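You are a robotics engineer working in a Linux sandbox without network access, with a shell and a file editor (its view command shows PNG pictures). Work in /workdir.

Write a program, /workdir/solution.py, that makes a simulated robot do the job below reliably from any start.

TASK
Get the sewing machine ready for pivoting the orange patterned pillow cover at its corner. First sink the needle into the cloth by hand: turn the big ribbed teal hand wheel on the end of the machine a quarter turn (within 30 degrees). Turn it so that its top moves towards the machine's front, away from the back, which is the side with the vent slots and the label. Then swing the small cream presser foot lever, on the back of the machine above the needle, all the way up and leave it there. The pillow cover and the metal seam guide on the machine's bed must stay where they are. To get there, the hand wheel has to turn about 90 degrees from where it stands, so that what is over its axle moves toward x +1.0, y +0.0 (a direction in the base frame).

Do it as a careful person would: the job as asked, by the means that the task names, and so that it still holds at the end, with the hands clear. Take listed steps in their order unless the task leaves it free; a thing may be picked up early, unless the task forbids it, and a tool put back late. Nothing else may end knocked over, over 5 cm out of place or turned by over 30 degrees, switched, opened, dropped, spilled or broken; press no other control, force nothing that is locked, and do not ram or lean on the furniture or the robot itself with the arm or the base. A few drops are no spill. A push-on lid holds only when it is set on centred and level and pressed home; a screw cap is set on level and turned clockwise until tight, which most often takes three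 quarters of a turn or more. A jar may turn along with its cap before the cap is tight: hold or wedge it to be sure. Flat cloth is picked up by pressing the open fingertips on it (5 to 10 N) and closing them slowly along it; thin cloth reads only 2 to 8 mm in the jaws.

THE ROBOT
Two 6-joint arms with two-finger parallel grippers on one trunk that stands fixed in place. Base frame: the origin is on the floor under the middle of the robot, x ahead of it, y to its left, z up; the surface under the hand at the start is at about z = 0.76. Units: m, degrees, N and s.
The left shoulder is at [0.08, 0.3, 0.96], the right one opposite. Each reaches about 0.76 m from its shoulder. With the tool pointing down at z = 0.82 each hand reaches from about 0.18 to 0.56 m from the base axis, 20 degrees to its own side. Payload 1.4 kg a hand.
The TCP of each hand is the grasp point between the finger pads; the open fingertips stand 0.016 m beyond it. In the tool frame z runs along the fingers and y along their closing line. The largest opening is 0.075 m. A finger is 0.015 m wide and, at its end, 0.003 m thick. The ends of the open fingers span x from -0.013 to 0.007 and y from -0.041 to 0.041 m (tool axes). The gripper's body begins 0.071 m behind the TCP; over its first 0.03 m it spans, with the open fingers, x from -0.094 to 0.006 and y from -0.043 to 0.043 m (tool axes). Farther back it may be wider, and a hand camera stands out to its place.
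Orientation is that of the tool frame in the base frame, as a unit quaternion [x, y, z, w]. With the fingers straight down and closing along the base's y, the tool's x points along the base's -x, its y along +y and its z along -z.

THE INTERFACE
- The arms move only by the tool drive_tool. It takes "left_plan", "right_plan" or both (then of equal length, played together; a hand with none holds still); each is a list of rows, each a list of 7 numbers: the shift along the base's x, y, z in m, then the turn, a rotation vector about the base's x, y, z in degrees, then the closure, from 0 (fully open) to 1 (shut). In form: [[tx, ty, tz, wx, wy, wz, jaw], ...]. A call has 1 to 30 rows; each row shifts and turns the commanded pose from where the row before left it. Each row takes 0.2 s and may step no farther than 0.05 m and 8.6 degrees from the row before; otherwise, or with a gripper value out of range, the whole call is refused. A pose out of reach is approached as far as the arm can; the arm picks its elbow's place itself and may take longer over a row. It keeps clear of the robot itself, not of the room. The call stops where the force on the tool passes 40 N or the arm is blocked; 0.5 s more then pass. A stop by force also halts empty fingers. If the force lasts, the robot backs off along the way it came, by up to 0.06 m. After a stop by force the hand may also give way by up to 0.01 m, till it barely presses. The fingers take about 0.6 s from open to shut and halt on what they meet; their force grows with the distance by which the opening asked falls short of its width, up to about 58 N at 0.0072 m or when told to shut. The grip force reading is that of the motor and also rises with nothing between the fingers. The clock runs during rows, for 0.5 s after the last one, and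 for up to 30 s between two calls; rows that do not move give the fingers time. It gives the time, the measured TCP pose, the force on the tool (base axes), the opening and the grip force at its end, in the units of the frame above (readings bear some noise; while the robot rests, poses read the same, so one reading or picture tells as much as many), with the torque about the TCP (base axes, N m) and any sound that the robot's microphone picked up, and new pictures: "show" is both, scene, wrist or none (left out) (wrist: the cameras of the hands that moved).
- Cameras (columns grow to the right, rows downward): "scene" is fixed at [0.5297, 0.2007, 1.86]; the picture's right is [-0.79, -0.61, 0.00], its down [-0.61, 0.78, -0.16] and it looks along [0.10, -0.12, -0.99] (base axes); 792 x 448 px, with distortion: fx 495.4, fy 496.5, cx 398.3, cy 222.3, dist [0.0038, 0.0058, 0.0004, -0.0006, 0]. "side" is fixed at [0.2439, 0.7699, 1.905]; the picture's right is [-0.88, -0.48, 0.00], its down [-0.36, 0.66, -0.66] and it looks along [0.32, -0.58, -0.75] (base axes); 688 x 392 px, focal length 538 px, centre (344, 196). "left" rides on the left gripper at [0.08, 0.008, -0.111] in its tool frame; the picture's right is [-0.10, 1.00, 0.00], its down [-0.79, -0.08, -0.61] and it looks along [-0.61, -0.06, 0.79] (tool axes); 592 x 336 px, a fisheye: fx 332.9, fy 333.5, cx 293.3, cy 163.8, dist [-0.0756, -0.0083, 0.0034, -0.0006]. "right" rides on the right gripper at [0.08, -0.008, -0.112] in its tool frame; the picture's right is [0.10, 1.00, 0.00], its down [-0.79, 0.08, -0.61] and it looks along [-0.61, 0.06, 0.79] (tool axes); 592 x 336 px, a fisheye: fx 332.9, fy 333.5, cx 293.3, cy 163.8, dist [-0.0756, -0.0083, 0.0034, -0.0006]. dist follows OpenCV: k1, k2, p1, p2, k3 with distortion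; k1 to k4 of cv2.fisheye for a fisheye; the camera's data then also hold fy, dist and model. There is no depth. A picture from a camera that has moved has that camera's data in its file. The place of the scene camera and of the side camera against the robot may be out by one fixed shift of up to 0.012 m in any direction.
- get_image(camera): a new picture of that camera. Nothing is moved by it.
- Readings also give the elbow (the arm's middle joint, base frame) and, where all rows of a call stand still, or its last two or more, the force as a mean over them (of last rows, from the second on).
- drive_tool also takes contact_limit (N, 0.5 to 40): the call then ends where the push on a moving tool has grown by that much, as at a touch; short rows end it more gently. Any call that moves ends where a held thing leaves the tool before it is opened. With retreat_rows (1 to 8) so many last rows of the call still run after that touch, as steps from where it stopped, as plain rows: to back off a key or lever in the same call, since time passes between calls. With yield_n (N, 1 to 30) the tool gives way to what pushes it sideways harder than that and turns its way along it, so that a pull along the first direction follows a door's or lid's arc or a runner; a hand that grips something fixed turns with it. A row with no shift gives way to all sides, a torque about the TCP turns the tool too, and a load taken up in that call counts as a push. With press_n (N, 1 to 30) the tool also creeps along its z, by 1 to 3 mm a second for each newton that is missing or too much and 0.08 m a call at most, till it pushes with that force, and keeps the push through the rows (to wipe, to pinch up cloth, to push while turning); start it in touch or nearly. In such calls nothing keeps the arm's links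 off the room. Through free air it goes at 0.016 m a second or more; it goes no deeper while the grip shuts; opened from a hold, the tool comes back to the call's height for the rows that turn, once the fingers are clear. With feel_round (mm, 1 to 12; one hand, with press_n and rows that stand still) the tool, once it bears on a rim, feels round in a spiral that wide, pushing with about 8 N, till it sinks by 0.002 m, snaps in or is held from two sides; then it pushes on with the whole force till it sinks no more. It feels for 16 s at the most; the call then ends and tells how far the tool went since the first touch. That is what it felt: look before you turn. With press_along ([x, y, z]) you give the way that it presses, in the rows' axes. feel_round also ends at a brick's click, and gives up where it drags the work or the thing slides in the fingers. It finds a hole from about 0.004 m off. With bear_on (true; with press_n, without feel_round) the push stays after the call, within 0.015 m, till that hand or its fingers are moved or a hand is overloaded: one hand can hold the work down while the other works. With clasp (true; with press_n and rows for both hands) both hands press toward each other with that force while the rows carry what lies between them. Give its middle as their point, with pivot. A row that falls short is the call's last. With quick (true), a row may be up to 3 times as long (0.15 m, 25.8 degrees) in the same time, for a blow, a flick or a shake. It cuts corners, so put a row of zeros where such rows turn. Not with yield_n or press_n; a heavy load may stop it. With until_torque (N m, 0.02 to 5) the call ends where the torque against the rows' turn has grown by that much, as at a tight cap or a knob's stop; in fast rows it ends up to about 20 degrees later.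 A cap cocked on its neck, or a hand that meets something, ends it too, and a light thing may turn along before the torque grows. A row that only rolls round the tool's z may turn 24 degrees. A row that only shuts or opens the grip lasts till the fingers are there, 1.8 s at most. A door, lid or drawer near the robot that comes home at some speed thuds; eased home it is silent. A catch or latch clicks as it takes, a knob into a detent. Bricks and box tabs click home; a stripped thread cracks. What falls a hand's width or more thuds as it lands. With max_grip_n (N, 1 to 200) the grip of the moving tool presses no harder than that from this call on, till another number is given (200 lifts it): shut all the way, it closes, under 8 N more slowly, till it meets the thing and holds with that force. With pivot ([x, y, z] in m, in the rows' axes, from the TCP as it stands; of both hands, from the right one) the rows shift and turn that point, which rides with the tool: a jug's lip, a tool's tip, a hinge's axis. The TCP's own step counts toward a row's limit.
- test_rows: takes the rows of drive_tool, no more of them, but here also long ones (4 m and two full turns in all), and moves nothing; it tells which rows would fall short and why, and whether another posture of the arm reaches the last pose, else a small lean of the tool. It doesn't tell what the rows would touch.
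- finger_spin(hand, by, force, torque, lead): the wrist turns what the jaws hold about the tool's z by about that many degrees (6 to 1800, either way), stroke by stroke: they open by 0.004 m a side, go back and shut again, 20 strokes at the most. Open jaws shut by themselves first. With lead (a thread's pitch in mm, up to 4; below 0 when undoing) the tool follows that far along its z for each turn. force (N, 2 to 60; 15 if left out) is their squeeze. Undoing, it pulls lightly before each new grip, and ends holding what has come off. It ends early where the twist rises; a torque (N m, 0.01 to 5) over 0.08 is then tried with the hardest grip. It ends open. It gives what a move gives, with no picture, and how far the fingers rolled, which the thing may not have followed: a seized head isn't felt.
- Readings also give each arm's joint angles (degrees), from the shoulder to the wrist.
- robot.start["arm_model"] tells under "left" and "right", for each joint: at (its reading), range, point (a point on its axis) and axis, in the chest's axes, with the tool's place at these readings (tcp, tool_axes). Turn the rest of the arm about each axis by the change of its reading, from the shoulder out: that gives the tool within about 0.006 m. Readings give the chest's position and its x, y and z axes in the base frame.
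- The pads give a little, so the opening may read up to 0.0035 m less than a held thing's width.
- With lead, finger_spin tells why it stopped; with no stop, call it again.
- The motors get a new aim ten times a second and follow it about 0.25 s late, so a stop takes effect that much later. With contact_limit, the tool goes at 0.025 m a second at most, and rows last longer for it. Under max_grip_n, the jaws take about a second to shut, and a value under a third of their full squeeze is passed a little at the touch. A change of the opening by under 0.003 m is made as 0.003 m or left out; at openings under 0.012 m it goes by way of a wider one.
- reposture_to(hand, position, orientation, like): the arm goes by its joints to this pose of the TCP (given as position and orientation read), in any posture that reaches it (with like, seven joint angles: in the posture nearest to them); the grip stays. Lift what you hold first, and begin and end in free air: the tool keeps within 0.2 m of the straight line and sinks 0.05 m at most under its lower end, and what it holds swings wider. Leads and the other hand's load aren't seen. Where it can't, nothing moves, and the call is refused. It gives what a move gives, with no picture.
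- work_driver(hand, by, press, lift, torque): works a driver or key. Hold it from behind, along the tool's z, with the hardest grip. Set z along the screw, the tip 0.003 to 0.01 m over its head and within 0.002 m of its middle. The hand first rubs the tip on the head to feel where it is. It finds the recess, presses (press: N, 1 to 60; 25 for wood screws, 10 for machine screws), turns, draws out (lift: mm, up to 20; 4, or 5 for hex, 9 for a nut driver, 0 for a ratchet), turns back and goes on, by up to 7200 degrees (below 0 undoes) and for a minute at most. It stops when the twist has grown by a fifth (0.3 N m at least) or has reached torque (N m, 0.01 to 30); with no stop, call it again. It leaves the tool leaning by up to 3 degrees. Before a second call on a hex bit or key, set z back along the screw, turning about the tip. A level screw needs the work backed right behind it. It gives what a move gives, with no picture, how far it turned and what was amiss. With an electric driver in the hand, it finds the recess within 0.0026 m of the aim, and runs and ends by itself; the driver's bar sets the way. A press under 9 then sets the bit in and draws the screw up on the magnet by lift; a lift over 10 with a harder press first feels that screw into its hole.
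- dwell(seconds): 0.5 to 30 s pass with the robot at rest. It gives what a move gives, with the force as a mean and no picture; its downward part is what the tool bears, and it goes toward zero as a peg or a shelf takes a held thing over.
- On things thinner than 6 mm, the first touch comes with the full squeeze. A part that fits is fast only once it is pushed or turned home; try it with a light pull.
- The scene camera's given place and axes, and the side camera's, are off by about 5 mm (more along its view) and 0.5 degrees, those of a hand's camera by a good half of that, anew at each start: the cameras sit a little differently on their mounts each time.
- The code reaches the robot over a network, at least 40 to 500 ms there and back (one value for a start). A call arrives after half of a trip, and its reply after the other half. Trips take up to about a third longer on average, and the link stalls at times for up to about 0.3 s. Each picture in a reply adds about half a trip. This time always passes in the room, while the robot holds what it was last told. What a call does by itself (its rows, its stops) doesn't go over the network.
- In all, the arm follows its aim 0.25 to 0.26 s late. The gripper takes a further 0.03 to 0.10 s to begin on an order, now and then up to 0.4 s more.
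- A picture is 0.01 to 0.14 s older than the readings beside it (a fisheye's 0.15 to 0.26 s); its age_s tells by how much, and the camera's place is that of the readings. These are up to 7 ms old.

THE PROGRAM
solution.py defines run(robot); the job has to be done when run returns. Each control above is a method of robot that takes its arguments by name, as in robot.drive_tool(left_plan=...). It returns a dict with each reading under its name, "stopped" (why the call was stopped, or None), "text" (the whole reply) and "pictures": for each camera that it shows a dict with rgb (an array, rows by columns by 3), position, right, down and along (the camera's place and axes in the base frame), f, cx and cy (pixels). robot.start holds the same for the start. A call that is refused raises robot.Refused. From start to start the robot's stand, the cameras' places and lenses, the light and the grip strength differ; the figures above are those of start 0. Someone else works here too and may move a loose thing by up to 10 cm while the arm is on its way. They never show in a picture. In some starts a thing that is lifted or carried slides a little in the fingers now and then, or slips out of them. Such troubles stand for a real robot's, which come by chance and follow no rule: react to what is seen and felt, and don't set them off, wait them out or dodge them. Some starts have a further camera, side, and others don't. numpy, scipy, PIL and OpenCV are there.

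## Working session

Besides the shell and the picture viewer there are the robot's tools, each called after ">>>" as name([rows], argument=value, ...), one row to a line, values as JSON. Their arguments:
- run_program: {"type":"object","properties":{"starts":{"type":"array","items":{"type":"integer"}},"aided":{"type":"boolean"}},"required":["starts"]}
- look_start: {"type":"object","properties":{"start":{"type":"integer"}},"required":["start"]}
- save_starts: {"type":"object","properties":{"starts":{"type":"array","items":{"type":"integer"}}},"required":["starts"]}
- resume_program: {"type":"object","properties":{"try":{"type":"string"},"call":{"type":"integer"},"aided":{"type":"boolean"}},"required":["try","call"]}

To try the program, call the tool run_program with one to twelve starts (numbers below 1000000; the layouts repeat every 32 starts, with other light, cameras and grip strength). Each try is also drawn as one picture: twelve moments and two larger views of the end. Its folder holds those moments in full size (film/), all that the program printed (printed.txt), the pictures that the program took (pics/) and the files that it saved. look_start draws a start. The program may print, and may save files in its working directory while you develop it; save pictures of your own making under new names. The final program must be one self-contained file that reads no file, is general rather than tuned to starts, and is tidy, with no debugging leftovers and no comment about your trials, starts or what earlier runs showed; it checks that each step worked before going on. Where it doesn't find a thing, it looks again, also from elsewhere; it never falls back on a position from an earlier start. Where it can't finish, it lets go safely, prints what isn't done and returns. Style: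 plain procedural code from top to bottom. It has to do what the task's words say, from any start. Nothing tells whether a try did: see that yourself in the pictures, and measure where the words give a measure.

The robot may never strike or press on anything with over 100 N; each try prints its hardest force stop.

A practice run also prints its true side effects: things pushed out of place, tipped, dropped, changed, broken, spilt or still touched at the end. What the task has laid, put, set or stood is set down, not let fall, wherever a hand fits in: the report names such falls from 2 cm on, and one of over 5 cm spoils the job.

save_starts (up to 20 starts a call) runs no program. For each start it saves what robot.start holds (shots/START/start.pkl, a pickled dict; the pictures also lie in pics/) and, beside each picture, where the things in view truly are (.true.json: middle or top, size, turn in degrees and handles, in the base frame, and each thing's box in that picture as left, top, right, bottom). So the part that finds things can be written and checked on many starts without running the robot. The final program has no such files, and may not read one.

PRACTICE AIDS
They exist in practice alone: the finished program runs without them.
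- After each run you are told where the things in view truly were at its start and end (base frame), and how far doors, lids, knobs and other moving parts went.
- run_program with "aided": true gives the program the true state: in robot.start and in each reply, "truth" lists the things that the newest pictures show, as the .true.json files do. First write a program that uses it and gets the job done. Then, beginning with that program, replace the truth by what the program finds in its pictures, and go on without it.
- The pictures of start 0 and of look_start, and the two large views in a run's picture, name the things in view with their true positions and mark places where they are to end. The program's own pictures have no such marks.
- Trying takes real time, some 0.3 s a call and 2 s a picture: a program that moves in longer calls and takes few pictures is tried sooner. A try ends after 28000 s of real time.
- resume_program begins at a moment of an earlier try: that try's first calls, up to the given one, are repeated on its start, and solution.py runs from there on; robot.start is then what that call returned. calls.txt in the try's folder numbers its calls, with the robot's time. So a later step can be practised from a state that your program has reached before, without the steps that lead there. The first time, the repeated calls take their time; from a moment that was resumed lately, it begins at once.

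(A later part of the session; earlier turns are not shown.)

```bash
cd /workdir && cat main.py
```

```text
"""Sink a sewing machine's needle with its hand wheel, then raise its presser foot lever.

The fixed cameras find the machine roughly. The hands are then aimed by their own cameras,
relative to their fingertips, because the arms' readings are too coarse for this job.
The task puts the machine's front toward +x, so the wheel and the lever turn about y.
"""
import cv2
import numpy as np
from scipy import ndimage as ndi
from scipy.optimize import least_squares
from scipy.spatial.transform import Rotation

X, Y, Z = np.eye(3)
TABLE_Z = 0.76
FINGERTIPS = np.array([[0.006, -0.039, 0.016], [0.006, 0.039, 0.016]])  # tool frame, jaws open

# The machine's build, from the middle of the hand wheel.
WHEEL_HEIGHT = 0.246
WHEEL_RADIUS = 0.034
RIM = 0.008 * Y  # middle of the wheel's outer rim
HANDLE = np.array([[x, y, 0.054] for x in (0, -0.012, -0.024) for y in (-0.162, -0.288)]
                  + [[-0.038, y, 0.054] for y in np.linspace(-0.18, -0.27, 7)])
COVER = np.array([[x, y, 0.052] for x in (-0.018, 0.02) for y in (-0.04, -0.2, -0.25, -0.33)])
SLOT = np.array([-0.031, -0.32, -0.026])

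# The machine's back, from the middle of the slot that the lever comes out of.
SCREWS = np.array([[0, 0.050, 0.050], [0, -0.035, 0.030]])
STRIPE_Z = -0.0123
HINGE = np.array([-0.004, 0, -0.001])
PADDLE = np.array([-0.038, 0, -0.030])  # with the lever down
LEVER_SWING = 70.0

WHEEL_TURN = 90.0
STROKE_START, STROKE_MAX = -22.0, 50.0  # the hand's pitch at a grip, and the most it can add
MAP_STEP, MAP_HALF = 0.0005, 240  # m a cell, and cells a side, of the map of the machine's back


class Unfinished(Exception):
    """A step could not be done or confirmed."""


# ---------------------------------------------------------------- cameras

def turn(vector):
    """Rotation matrix of a rotation vector in degrees."""
    return Rotation.from_rotvec(vector, degrees=True).as_matrix()


def camera_axes(cam):
    return np.array([cam["right"], cam["down"], cam["along"]], float)


def lens(cam):
    matrix = np.array([[cam["f"], 0, cam["cx"]], [0, cam.get("fy", cam["f"]), cam["cy"]], [0, 0, 1.0]])
    return matrix, np.array(cam.get("dist", np.zeros(5)), float)


def project(cam, points):
    """Pixels of base-frame points (any array shape ending in 3)."""
    x, y, z = np.moveaxis((np.asarray(points) - cam["position"]) @ camera_axes(cam).T, -1, 0)
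    matrix, k = lens(cam)
    if cam.get("model") == "fisheye":
        radius = np.hypot(x, y) + 1e-12
        angle = np.arctan2(radius, z)
        scale = angle * np.polyval([*k[::-1], 1], angle ** 2) / radius
        u, v = x * scale, y * scale
    else:
        x, y = x / np.maximum(z, 1e-3), y / np.maximum(z, 1e-3)
        r2 = np.minimum(x * x + y * y, 2.0)
        scale = 1 + r2 * (k[0] + r2 * (k[1] + r2 * k[4]))
        u = x * scale + 2 * k[2] * x * y + k[3] * (r2 + 2 * x * x)
        v = y * scale + 2 * k[3] * x * y + k[2] * (r2 + 2 * y * y)
    return np.stack([u, v], -1) * matrix.diagonal()[:2] + matrix[:2, 2]


def rays(cam, pixels):
    """Unit base-frame directions of pixels."""
    undistort = cv2.fisheye.undistortPoints if cam.get("model") == "fisheye" else cv2.undistortPoints
    flat = undistort(np.array(pixels, float).reshape(-1, 1, 2), *lens(cam))[:, 0]
    directions = np.c_[flat, np.ones(len(flat))] @ camera_axes(cam)
    return directions / np.linalg.norm(directions, axis=1, keepdims=True)


def on_plane(cam, directions, axis, level):
    """Where rays from the camera meet the plane on which that coordinate has that level."""
    return cam["position"] + directions * (level - cam["position"][axis]) / directions[..., axis, None]


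def sample(image, pixels):
    return ndi.map_coordinates(image, [pixels[..., 1], pixels[..., 0]], order=1)


def balanced(cam, blur):
    """The picture, smoothed and with its colour cast taken out."""
    rgb = cv2.GaussianBlur(cam["rgb"].astype(np.float32), (0, 0), blur)
    grey = rgb.mean(2)
    plain = (np.ptp(rgb, axis=2) < 0.3 * grey) & (grey > 40) & (grey < 235)
    return rgb / np.median(rgb[plain] / grey[plain, None], axis=0) if plain.any() else rgb


def tealness(rgb):
    r, g, b = np.moveaxis(rgb, 2, 0)
    saturated = np.clip((g - r) / (g + r + 20) / 0.12 - 0.5, 0, 1)
    return saturated * np.clip(2.5 - np.abs((b - g) / (b + g + 20) - 0.05) / 0.05, 0, 1)


def circle(centre, radii, degrees):
    """Points about an axis along y, angles by radii; the angle runs from the top toward +x."""
    angles = np.radians(degrees)[:, None, None]
    return centre + np.atleast_1d(radii)[:, None] * (np.sin(angles) * X + np.cos(angles) * Z)


# ---------------------------------------------------------------- finding things

def find_machine(cam):
    """The wheel's middle, by the teal wheel and carrying handle on the cream cover; or None."""
    teal = cv2.GaussianBlur(tealness(balanced(cam, 0.7)), (0, 0), 0.7)
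    grid = np.stack(np.meshgrid(np.arange(0.45, 0.95, 0.003), np.arange(-0.15, 0.55, 0.003),
                                TABLE_Z + WHEEL_HEIGHT), -1).reshape(-1, 3)

    def share(points):
        return np.mean([sample(teal, project(cam, grid + point)) for point in points], axis=0)

    wheel = circle(RIM / 2, 0.8 * WHEEL_RADIUS, np.arange(-75, 76, 25.0))[:, 0]
    score = np.sqrt(share(wheel)) * share(HANDLE) * (1 - share(COVER)) ** 3
    return grid[score.argmax()] if score.max() > 0.35 else None


def find_fingertip(cam, guess):
    """Contrast and pixel of the dark fingertip near that pixel."""
    half, zoom = 36, 4
    corner = np.round(guess).astype(int) - half
    grey = cv2.GaussianBlur(cam["rgb"].mean(2), (0, 0), 0.7)
    patch = grey[corner[1]:corner[1] + 2 * half, corner[0]:corner[0] + 2 * half]
    patch = cv2.resize(patch, None, fx=zoom, fy=zoom, interpolation=cv2.INTER_CUBIC)
    finger, ground = np.percentile(patch[-12 * zoom:], 15), np.median(patch[:half * zoom])
    arc = np.radians(np.arange(-15, 196, 15))
    for _ in range(2):
        labels, _ = ndi.label(patch < (finger + ground) / 2)
        lowest = labels[-1][labels[-1] > 0]
        if not len(lowest):
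            return 0.0, guess
        rows, columns = np.nonzero(labels == np.bincount(lowest).argmax())
        tip = np.array([columns[rows < rows.min() + 3 * zoom].mean(), rows.min() - 0.5])
        around = sample(patch, tip + 7 * zoom * np.c_[np.cos(arc), -np.sin(arc)])
        finger = np.median(patch[rows, columns][rows < rows.min() + 10 * zoom])
        ground = np.median(around)
    return (around.min() - finger) / (ground + finger + 1), (tip + 0.5) / zoom - 0.5 + corner


def find_wheel(cam, guess):
    """Middle of the wheel's outer rim and angle of its white mark, seen from its end; or None."""
    rgb = balanced(cam, 0.8)
    teal = ndi.binary_fill_holes(tealness(cv2.GaussianBlur(rgb, (0, 0), 1.5)) > 0.4)
    inside = ndi.distance_transform_edt(teal)
    row, column = np.unravel_index(inside.argmax(), inside.shape)
    distance = WHEEL_RADIUS * cam["f"] / max(inside.max(), 1)
    centre = cam["position"] + rays(cam, [column, row])[0] * distance
    if np.linalg.norm(centre - guess) > 0.12:
        return None

    # Fit a circle to the places where the teal ends; fingers and trim count as outliers.
    chroma = rgb[:, :, 1] - rgb[:, :, 0]
    for _ in range(3):
        spokes = project(cam, circle(centre, np.linspace(0.75, 1.25, 101) * WHEEL_RADIUS,
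                                     np.arange(0, 360, 4.0)))
        slope = ndi.gaussian_filter1d(sample(chroma, spokes), 3, axis=1, order=1, mode="nearest")
        edge = rays(cam, spokes[np.arange(len(spokes)), slope.argmin(1)])
        fit = least_squares(
            lambda c: 1000 * (np.linalg.norm(on_plane(cam, edge, 1, c[1]) - c, axis=1) - WHEEL_RADIUS),
            centre, loss="cauchy", f_scale=0.4, x_scale=0.001)
        centre = fit.x

    spokes = circle(centre + 0.003 * Y, np.linspace(0.42, 0.68, 8) * WHEEL_RADIUS, np.arange(360.0))
    red = sample(rgb[:, :, 0], project(cam, spokes)).mean(1)
    mark = ndi.gaussian_filter1d(red - ndi.median_filter(red, 41, mode="wrap"), 2, mode="wrap")
    if np.mean(np.abs(fit.fun) < 1) < 0.5 or mark.max() < 15:
        return None
    return centre, float(mark.argmax())


def cells(length):
    return int(round(length / MAP_STEP))


def box_mean(image, width, height):
    return ndi.uniform_filter(image, (cells(height) | 1, cells(width) | 1))


def square_frame_mean(image, inner, outer):
    big, small = (cells(outer) | 1) ** 2, (cells(inner) | 1) ** 2
    return (big * box_mean(image, outer, outer) - small * box_mean(image, inner, inner)) / (big - small)


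def best_cell(score, near, reach_y, reach_z):
    """Place (0, y, z) and value of a map's highest cell around a place."""
    row, column = MAP_HALF + cells(near[2]), MAP_HALF + cells(near[1])
    top, left = max(row - cells(reach_z), 0), max(column - cells(reach_y), 0)
    window = score[top:row + cells(reach_z) + 1, left:column + cells(reach_y) + 1]
    if not window.size:
        return near, 0.0
    row, column = np.unravel_index(window.argmax(), window.shape)
    return np.array([0, left + column - MAP_HALF, top + row - MAP_HALF]) * MAP_STEP, window.max()


def back_features(cam, guess):
    """Rays to the slot and the screws, to the lowered paddle if seen, and to the stripe; or None."""
    y, z = np.meshgrid(*[np.arange(-MAP_HALF, MAP_HALF + 1) * MAP_STEP] * 2)
    pixels = project(cam, guess + np.stack([0 * y, y, z], -1)).astype(np.float32)
    rgb = cv2.remap(balanced(cam, 0.6), pixels, None, cv2.INTER_LINEAR, borderMode=cv2.BORDER_REPLICATE)
    light = rgb.max(2)
    cream = np.percentile(light, 90)
    filled = ndi.grey_closing(light, size=cells(0.009))
    dark = (filled - light) / np.maximum(filled, 0.7 * cream)
    slot_map = square_frame_mean(dark, 0.012, 0.019) - square_frame_mean(dark, 0.019, 0.026)
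    screw_map = ndi.gaussian_filter(dark, cells(0.0015)) - ndi.gaussian_filter(dark, cells(0.004))
    stripe_map = box_mean(tealness(rgb), 0.006, 0.004)

    score = np.maximum(slot_map, 0)
    for part, place in ((screw_map, SCREWS[0]), (screw_map, SCREWS[1]),
                        (stripe_map, STRIPE_Z * Z - 0.025 * Y)):
        nearby = ndi.shift(ndi.maximum_filter(part, cells(0.018)), -place[:0:-1] / MAP_STEP, order=0)
        score *= np.sqrt(np.maximum(nearby, 0))
    slot, strength = best_cell(slot_map, best_cell(score, np.zeros(3), 0.06, 0.06)[0], 0.003, 0.003)
    screws = [best_cell(screw_map, slot + place, 0.011, 0.011) for place in SCREWS]
    chroma = box_mean(rgb[:, :, 1] - rgb[:, :, 0], 0.008, 0.004)
    stripe = [best_cell(chroma, slot + STRIPE_Z * Z + side * Y, 0, 0.011)[0]
              for side in (-0.035, -0.02, 0.05, 0.07)]
    stripe = [place for place in stripe if best_cell(stripe_map, place, 0, 0)[1] > 0.8]
    if min(strength, screws[0][1], screws[1][1]) < 0.12 or len(stripe) < 2:
        return None
    points = [slot, screws[0][0], screws[1][0]]

    # The lowered paddle is a bright level bar in front of the machine's grey head.
    bar = box_mean(light, 0.024, 0.006)
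    bar_map = bar - np.maximum(np.roll(bar, cells(0.008), 0), np.roll(bar, -cells(0.008), 0))
    expected = on_plane(cam, guess + slot + PADDLE - cam["position"], 0, guess[0]) - guess
    place, contrast = best_cell(bar_map, expected, 0.014, 0.012)
    if contrast > 0.2 * cream:
        cell = MAP_HALF + cells(place[2]), MAP_HALF + cells(place[1])
        bright = (light > bar[cell] - 0.35 * contrast) & (np.abs(z - place[2]) < 0.007)
        labels, _ = ndi.label(ndi.binary_opening(bright, np.ones((3, cells(0.02)))))
        if labels[cell]:
            points.append([0, y[labels == labels[cell]].mean(), z[labels == labels[cell]].mean()])
    return guess + np.array(points) - cam["position"], guess + np.array(stripe) - cam["position"]


def find_lever(cam, tcp, guess):
    """Fit the machine's back to a hand's picture.

    Gives the camera, turned about the TCP to where it truly looks, the slot's place and
    whether the paddle was seen lowered; or None.
    """
    for _ in range(2):
        features = back_features(cam, guess)
        if features is None:
            return None
        points, stripe = features
        model = np.vstack([np.zeros(3), SCREWS, PADDLE])[:len(points)]

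        def misfit(x):
            error = turn(x[:3])
            eye = {"position": tcp + error @ (cam["position"] - tcp)}
            wanted = x[3:] + model
            off_points = on_plane(eye, points @ error.T, 0, wanted[:, :1]) - wanted
            off_stripe = on_plane(eye, stripe @ error.T, 0, x[3])[:, 2] - x[5] - STRIPE_Z
            return np.r_[off_points[:, 1:].ravel() / 0.0004, off_stripe / 0.0004, x[:3] / 4]

        fit = least_squares(misfit, np.r_[0, 0, 0, guess], x_scale=[1] * 3 + [0.003] * 3)
        error, guess = turn(fit.x[:3]), fit.x[3:]
        cam = dict(cam, position=tcp + error @ (cam["position"] - tcp),
                   **{key: error @ cam[key] for key in ("right", "down", "along")})
    return (cam, guess, len(points) == 4) if np.abs(fit.fun).max() < 4 else None


def paddle_at(angle):
    return HINGE + turn(angle * Y) @ (PADDLE - HINGE)


# ---------------------------------------------------------------- moving

def new_arm(robot, name):
    """What is kept about an arm: its reading, its commanded pose and its camera's mounting."""
    arm = {"name": name, "jaw": 0.0, "tips": [(0.0, None), (0.0, None)], "lens": None}
    take_reading(arm, robot.start)
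    arm["aim"], arm["facing"] = arm["home"] = arm["position"], arm["rotation"]
    return arm


def take_reading(arm, reply):
    name = arm["name"]
    arm["position"] = np.array(reply[name + "_position"])
    arm["rotation"] = Rotation.from_quat(reply[name + "_orientation"]).as_matrix()
    arm["width"] = reply[name + "_gripper_width"]
    arm["force"] = np.array(reply[name + "_ft_force"])


def level_hand(camera_side, yaw=0.0, pitch=0.0):
    """Fingers toward +x and closing upright, the camera to that side; then yawed and pitched."""
    return turn(pitch * Y) @ turn(yaw * Z) @ np.c_[camera_side, np.cross(X, camera_side), X]


def move(robot, arm, aim=None, facing=None, jaw=None, step=0.03, swing=7.0, hold=0, **options):
    """Command a pose in a straight line. False if the move was stopped on its way."""
    aim = arm["aim"] if aim is None else aim
    facing = arm["facing"] if facing is None else facing
    arm["jaw"] = arm["jaw"] if jaw is None else jaw
    shift = aim - arm["aim"]
    twist = Rotation.from_matrix(facing @ arm["facing"].T).as_rotvec(degrees=True)
    count = int(max(np.linalg.norm(shift) / step, np.linalg.norm(twist) / swing)) + 1
    rows = [np.r_[shift / count, twist / count, arm["jaw"]].tolist()] * count
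    rows += [[0.0] * 6 + [arm["jaw"]]] * hold
    for first in range(0, len(rows), 30):
        reply = robot.drive_tool(**{arm["name"] + "_plan": rows[first:first + 30]}, **options)
        take_reading(arm, reply)
        if reply["stopped"]:
            arm["aim"], arm["facing"] = arm["position"], arm["rotation"]
            return False
    arm["aim"], arm["facing"] = aim, facing
    return True


def travel(robot, arm, aim, facing=None, jaw=None):
    """A move through free air."""
    if not move(robot, arm, aim, facing, jaw):
        raise Unfinished(f"the {arm['name']} hand met something on its way")


def settle(robot, arm, target, facing=None, within=0.001):
    """Bring the reading onto the target, leading the command by what the joints' friction keeps back."""
    for _ in range(8):
        lead = np.clip(arm["aim"] - arm["position"], -0.018, 0.018)
        travel(robot, arm, target + lead, facing)
        if np.linalg.norm(arm["position"] - target) < within:
            break


def note_fingertips(arm, cam):
    """Keep the clearest sight so far of each open fingertip, and from both the TCP in camera axes."""
    guesses = project(cam, arm["position"] + FINGERTIPS @ arm["rotation"].T)
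    arm["tips"] = [max(old, find_fingertip(cam, guess), key=lambda sight: sight[0])
                   for old, guess in zip(arm["tips"], guesses)]
    if min(contrast for contrast, _ in arm["tips"]) < 0.15:
        return
    first, second = rays(cam, [pixel for _, pixel in arm["tips"]]) @ arm["rotation"]
    span = FINGERTIPS[1] - FINGERTIPS[0]
    near, far = np.linalg.lstsq(np.c_[-first, second], span, rcond=None)[0]
    if np.linalg.norm(far * second - near * first - span) < 0.0015:
        to_tcp = (near * first + far * second) / 2 - FINGERTIPS.mean(0)
        arm["lens"] = camera_axes(cam) @ arm["rotation"] @ to_tcp


def look(robot, arm):
    """A picture from the hand, its camera placed by the fingertips once these have been seen."""
    cam = robot.get_image(camera=arm["name"])["pictures"][arm["name"]]
    if arm["lens"] is None:
        return cam
    return dict(cam, position=arm["position"] - arm["lens"] @ camera_axes(cam))


def raise_and_calibrate(robot, arm):
    """Lift the open hand off the table and measure its camera against its fingertips."""
    note_fingertips(arm, robot.start["pictures"][arm["name"]])
    inward = -np.sign(arm["home"][0][1]) * Y
    for offset in (0.1 * inward, 0.15 * inward, 0.05 * inward + 0.05 * X, -0.05 * inward):
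        travel(robot, arm, arm["home"][0] + 0.02 * X + 0.09 * Z + offset, jaw=0.0)
        note_fingertips(arm, robot.get_image(camera=arm["name"])["pictures"][arm["name"]])
        if arm["lens"] is not None and min(contrast for contrast, _ in arm["tips"]) > 0.3:
            return
    if arm["lens"] is None:
        raise Unfinished(f"the {arm['name']} hand's camera does not show its fingertips")


# ---------------------------------------------------------------- the job

def locate_machine(robot, left):
    """The wheel's rough place, from the fixed cameras or else from the left hand's."""
    fixed = [name for name in ("scene", "side") if name in robot.start["pictures"]]
    for name in fixed:
        wheel = find_machine(robot.start["pictures"][name])
        if wheel is not None:
            return wheel
    for name in fixed:
        wheel = find_machine(robot.get_image(camera=name)["pictures"][name])
        if wheel is not None:
            return wheel
    for yaw in (0, 20, -20):
        travel(robot, left, np.array([0.5, 0.15, 1.15]), level_hand(Y, yaw, 25))
        wheel = find_machine(look(robot, left))
        if wheel is not None:
            return wheel
    raise Unfinished("the sewing machine was not found")


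def sight_wheel(robot, arm, rim):
    """The rim's middle and the mark's angle, looking again from other places if need be."""
    for offset in (None, 0.08 * Y, 0.1 * Y + 0.03 * Z, 0.1 * Y - 0.03 * Z, 0.1 * Y - 0.03 * X):
        if offset is not None:
            travel(robot, arm, rim + offset)
        found = find_wheel(look(robot, arm), rim)
        if found is not None:
            return found
    raise Unfinished("the hand wheel or its mark was not found")


def centre_on_wheel(robot, arm, rim, facing):
    """Hold the open jaws on the wheel's axis, just outside its face."""
    for _ in range(5):
        settle(robot, arm, rim + 0.03 * Y, facing)
        rim, mark = sight_wheel(robot, arm, rim)
        miss = np.abs(rim + 0.03 * Y - arm["position"])
        if (miss < [0.002, 0.004, 0.0015]).all():
            break
    return rim, mark


def stroke_wheel(robot, arm, rim, angle):
    """Slide the jaws over the rim, grip, turn about the axle, let go and slide off again."""
    slid_on = move(robot, arm, arm["aim"] + (rim - arm["position"])[1] * Y, step=0.008, contact_limit=15)
    if slid_on and abs(rim[1] - arm["position"][1]) < 0.005:
        gripped = move(robot, arm, jaw=1.0, hold=2, max_grip_n=35)
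        if gripped and abs(arm["width"] - 2 * WHEEL_RADIUS) < 0.006:
            move(robot, arm, arm["position"], turn(angle * Y) @ arm["facing"], swing=4.0, hold=1)
        move(robot, arm, arm["position"], arm["rotation"])
        move(robot, arm, jaw=0.0, hold=1)
    move(robot, arm, arm["aim"] + (rim - arm["position"] + 0.035 * Y)[1] * Y, step=0.01)


def turn_wheel(robot, arm, wheel):
    """Turn the wheel forward in strokes until its mark has gone a quarter turn."""
    # Slanted like this, the fingers clear the machine and the camera faces the wheel's end.
    facing = level_hand(Y, -45, STROKE_START)
    travel(robot, arm, wheel + [-0.12, 0.12, 0.01], level_hand(Y, -30, -5))
    travel(robot, arm, wheel + 0.09 * Y, facing)
    rim, _ = sight_wheel(robot, arm, wheel + RIM)
    rim, first_mark = centre_on_wheel(robot, arm, rim, facing)
    turned = 0.0
    for _ in range(7):
        stroke_wheel(robot, arm, rim, min(WHEEL_TURN - turned, STROKE_MAX))
        rim, mark = centre_on_wheel(robot, arm, rim, facing)
        turned = (mark - first_mark + 135) % 360 - 135
        if turned > WHEEL_TURN - 8:
            break
    travel(robot, arm, rim + 0.08 * Y)
    travel(robot, arm, wheel + [-0.2, 0.12, 0.01], level_hand(Y, -30, 0))
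    print(f"The hand wheel is turned by {turned:.0f} degrees.")
    if abs(turned - WHEEL_TURN) > 25:
        raise Unfinished("the hand wheel is not at a quarter turn")


def sight_lever(robot, arm, slot):
    """Look at the machine's back from behind the lever, from several places if need be."""
    for offset in ([0, 0, 0], [-0.03, -0.02, 0], [-0.03, 0.02, -0.01], [-0.04, -0.04, 0.02]):
        settle(robot, arm, slot + [-0.11, -0.015, -0.05] + np.array(offset), level_hand(-Y), 0.005)
        found = find_lever(look(robot, arm), arm["position"], slot)
        if found is not None:
            return found
    raise Unfinished("the presser foot lever was not found")


def fingers_under(slot, angle):
    """The TCP at which the shut fingers, flat under the paddle, hold the lever at that angle."""
    return slot + paddle_at(angle) + [-0.002, -0.002, -0.008 - 0.004 * angle / LEVER_SWING]


def lift_lever(robot, arm, wheel):
    slot = wheel + SLOT
    travel(robot, arm, slot + [-0.18, -0.03, -0.01], level_hand(-Y), jaw=1.0)
    cam, slot, lowered = sight_lever(robot, arm, slot)
    print("slot", slot, lowered)
    cam, slot, lowered = sight_lever(robot, arm, slot)
    print("slot", slot, lowered)
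    start = fingers_under(slot, 0) - 0.012 * Z
    settle(robot, arm, start - 0.035 * X, within=0.002)
    found = find_lever(look(robot, arm), arm["position"], slot)
    print("slot", found and found[1:])
    settle(robot, arm, start, within=0.002)
    look(robot, arm)
    for k in range(22):
        angles = np.arange(0, 71.0)
        path = np.array([fingers_under(slot, a) for a in angles])
        angle = np.interp(arm["position"][2] + 0.005, path[:, 2], angles)
        goal = fingers_under(slot, angle)
        aim = arm["aim"] + (goal - arm["position"]) * [0.7, 0.7, 0] + 0.005 * Z
        if not move(robot, arm, aim, show="wrist" if k % 3 == 2 or k > 10 else "none"):
            break
        print("rel", (arm["position"] - slot) * 1000, "top", (path[-1] - slot) * 1000)
        if arm["aim"][2] > path[-1, 2] + 0.035 or arm["force"][2] < -20:
            break
    move(robot, arm, arm["position"] - 0.015 * Z)
    move(robot, arm, arm["aim"] - 0.05 * X)
    cam, slot, lowered = sight_lever(robot, arm, slot)
    print("slot", slot, lowered)
    travel(robot, arm, slot + [-0.2, -0.03, -0.01])


def run(robot):
    left, right = new_arm(robot, "left"), new_arm(robot, "right")
    raise_and_calibrate(robot, left)
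    wheel = locate_machine(robot, left)
    turn_wheel(robot, left, wheel)
    raise_and_calibrate(robot, right)
    lift_lever(robot, right, wheel)
```

```bash
cd /workdir && cat wrap.txt && ls && ls runs && cat sheet.py
```

```text
import pickle
np.set_printoptions(precision=4, suppress=True, linewidth=200)
_run = run
_LOG = []
class _Proxy:
    def __init__(self, robot):
        self._r = robot; self.start = robot.start; self.Refused = robot.Refused; self.n = 0
    def _truth(self, r):
        return ' '.join('%s=%s' % (t['name'][-5:], t['now']) for t in r.get('truth', []) if t['name'] in ('hand wheel', 'presser foot lever'))
    def drive_tool(self, **k):
        r = self._r.drive_tool(**k); self.n += 1
        h = 'left' if 'left_plan' in k else 'right'; rows = np.array(k[h + '_plan'])
        print(self.n, h[0], 't', r['time'], 'd', (rows[:, :3].sum(0) * 1000).round(1), rows[:, 3:6].sum(0).round(0), 'j', rows[-1, 6], 'p', (np.array(r[h + '_position']) * 1000).round(1), 'F', r[h + '_ft_force'], 'Ty', r[h + '_ft_torque'][1], 'w', r[h + '_gripper_width'], r[h + '_finger_force'], r['stopped'] or '', self._truth(r), [l for l in r['text'].split('\n') if 'sound' in l or 'heard' in l] or '')
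        _LOG.append(('drive', k, r)); return r
    def get_image(self, **k):
        r = self._r.get_image(**k); self.n += 1
        print(self.n, 'image', k['camera'], self._truth(r)); _LOG.append(('image', k, r)); return r
def _spy(name, show):
    f = globals()[name]
    def g(*a, **k):
        o = f(*a, **k); print('   >', name, show(o, a)); _LOG.append((name, a if name != 'note_fingertips' else None, o)); return o
    globals()[name] = g
_spy('find_wheel', lambda o, a: o and ((o[0] * 1000).round(1), o[1]))
_spy('find_machine', lambda o, a: o)
_spy('find_lever', lambda o, a: o and ((o[1] * 1000).round(1), o[2:], Rotation.from_matrix(camera_axes(o[0]).T @ camera_axes(a[0])).as_rotvec(degrees=True).round(1)))
_spy('note_fingertips', lambda o, a: (a[0]['tips'], a[0]['lens']))
def run(robot):
    _LOG.append(('start', None, robot.start))
    try:
        _run(_Proxy(robot))
    finally:
        pickle.dump(_LOG, open('log.pkl', 'wb'))
        print('\n' * 3 + ' ' * 3000)
ba.py
common.txt
kin.py
lev.py
main.py
obs.pkl
per.py
pics
runs
sheet.py
shots
solution.py
start0
summ.py
t1.py
t2.py
t3.py
t4.py
t5.py
t6.py
t7.py
t8.py
t9.py
vis.py
wrap.txt
003_start0
004_start1
004_start2
004_start3
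004_start7
004_start8
import sys, cv2, numpy as np, os
out=sys.argv[1]; cols=int(sys.argv[2]); sc=float(sys.argv[3]); fs=sys.argv[4:]
ims=[]
for f in fs:
    im=cv2.imread(f); im=cv2.resize(im,(int(592*sc),int(336*sc)),interpolation=cv2.INTER_CUBIC)
    cv2.putText(im,'/'.join(f.split('/')[-3::2]),(5,15),0,.45,(0,0,255),1); ims.append(im)
while len(ims)%cols: ims.append(ims[0]*0)
cv2.imwrite(out,np.vstack([np.hstack(ims[i:i+cols]) for i in range(0,len(ims),cols)]))
```

```bash
cd /workdir && cat main.py wrap.txt > solution.py && python -c "import solution"
```

```text
(no output)
```

>>> run_program(starts=[0], aided=true)

```text
start 0: the program ran to its end; ended at 89 s after 77 calls; force stops 0; side effects: foot lever was not taken as far as it goes; picture: runs/005_start0/film.png
truly, at the start (base frame, m): hand wheel middle [0.742, 0.21, 1.006], turned to 0.0 degrees (shut 0.0, open 360.0); presser foot lever middle [0.681, -0.11, 0.957], turned to -0.0 degrees (shut 0.0, open 70.0); pillow front panel middle [0.655, -0.189, 0.792], its own corners [[0.755, -0.313, 0.761], [0.767, -0.088, 0.843], [0.59, -0.042, 0.767], [0.656, -0.204, 0.766]], 71% lying open; magnetic seam guide middle [0.742, -0.076, 0.846], turned 90.0 degrees; thread spool middle [0.304, 0.308, 0.802], turned 90.0 degrees; thread spool middle [0.304, 0.256, 0.802], turned 90.0 degrees; thread spool middle [0.304, 0.36, 0.802], turned 90.0 degrees; thread spool middle [0.256, 0.308, 0.802], turned 90.0 degrees; thread spool middle [0.256, 0.256, 0.802], turned 90.0 degrees; thread spool middle [0.304, 0.412, 0.802], turned 90.0 degrees; thread spool middle [0.256, 0.36, 0.802], turned 90.0 degrees; thread rack middle [0.28, 0.36, 0.788], turned 90.0 degrees; practice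 square middle [0.5, 0.39, 0.76], its own corners [[0.565, 0.325, 0.76], [0.565, 0.455, 0.76], [0.435, 0.455, 0.76], [0.435, 0.325, 0.76]], 100% lying open; thread spool middle [0.256, 0.412, 0.802], turned 90.0 degrees; thread spool middle [0.304, 0.464, 0.802], turned 90.0 degrees; sewing machine cord middle [0.569, -0.206, 0.772]
truly, at the end (base frame, m): hand wheel middle [0.742, 0.21, 1.006], turned to 91.0 degrees (shut 0.0, open 360.0); presser foot lever middle [0.679, -0.11, 0.961], turned to 8.1 degrees (shut 0.0, open 70.0); pillow front panel middle [0.654, -0.189, 0.792], its own corners [[0.755, -0.313, 0.761], [0.767, -0.088, 0.843], [0.59, -0.042, 0.767], [0.656, -0.204, 0.766]], 71% lying open; magnetic seam guide middle [0.742, -0.076, 0.846], turned 90.0 degrees; sewing machine cord middle [0.569, -0.206, 0.772]; pillow back panel middle [0.656, -0.189, 0.792], its own corners [[0.757, -0.313, 0.76], [0.767, -0.088, 0.841], [0.591, -0.042, 0.767], [0.659, -0.204, 0.767]], 71% lying open; presser foot middle [0.739, -0.099, 0.868], slid to -0.0009 (shut -0.002, open 0.006); needle bar middle [0.749, -0.098, 0.877], slid to -0.018 (shut -0.018, open 0.013); carrying handle middle [0.715, -0.015, 1.06], turned to -0.0 degrees (shut 0.0, open 90.0); practice square middle [0.5, 0.39, 0.76], its own corners [[0.565, 0.325, 0.76], [0.565, 0.455, 0.76], [0.435, 0.455, 0.76], [0.435, 0.325, 0.76]], 100% lying open; winder spindle middle [0.758, 0.146, 1.062], turned to 0.0 degrees (shut 0.0, open 360.0); thread tension dial middle [0.799, -0.145, 1.008], turned to -0.0 degrees (shut -80.0, open 80.0); sewing machine middle [0.768, 0.011, 0.931], turned 90.0 degrees; power switch middle [0.759, 0.2, 0.865], turned to 12.0 degrees (shut -12.0, open 12.0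); bobbin middle [0.715, 0.328, 0.769], turned -150.0 degrees; thread spool middle [0.728, 0.078, 1.082], turned 90.0 degrees
truly, parts that move: hand wheel turns from 0 (shut) to 360 (open) degrees: 0 at the start, 0 to 91 on the way, 91 at the end; presser foot lever turns from 0 (shut) to 70 (open) degrees: -0 at the start, -0 to 12.9 on the way, 8.1 at the end; winder spindle turns from 0 (shut) to 360 (open) degrees: -0 at the start, -0 to -0 on the way, 0 at the end; power switch turns from -12 (shut) to 12 (open) degrees: 12 at the start, 12 to 12 on the way, 12 at the end; stitch pattern dial turns from -60 (shut) to 60 (open) degrees: -60 at the start, -60 to -60 on the way, -60 at the end; carrying handle turns from 0 (shut) to 90 (open) degrees: -0 at the start, -0 to -0 on the way, -0 at the end; presser foot slides from -2 (shut) to 6 (open) mm: -0.9 at the start, -0.9 to -0.4 on the way, -0.9 at the end; needle bar slides from -18 (shut) to 13 (open) mm: -18 at the start, -18 to -18 on the way, -18 at the end
```

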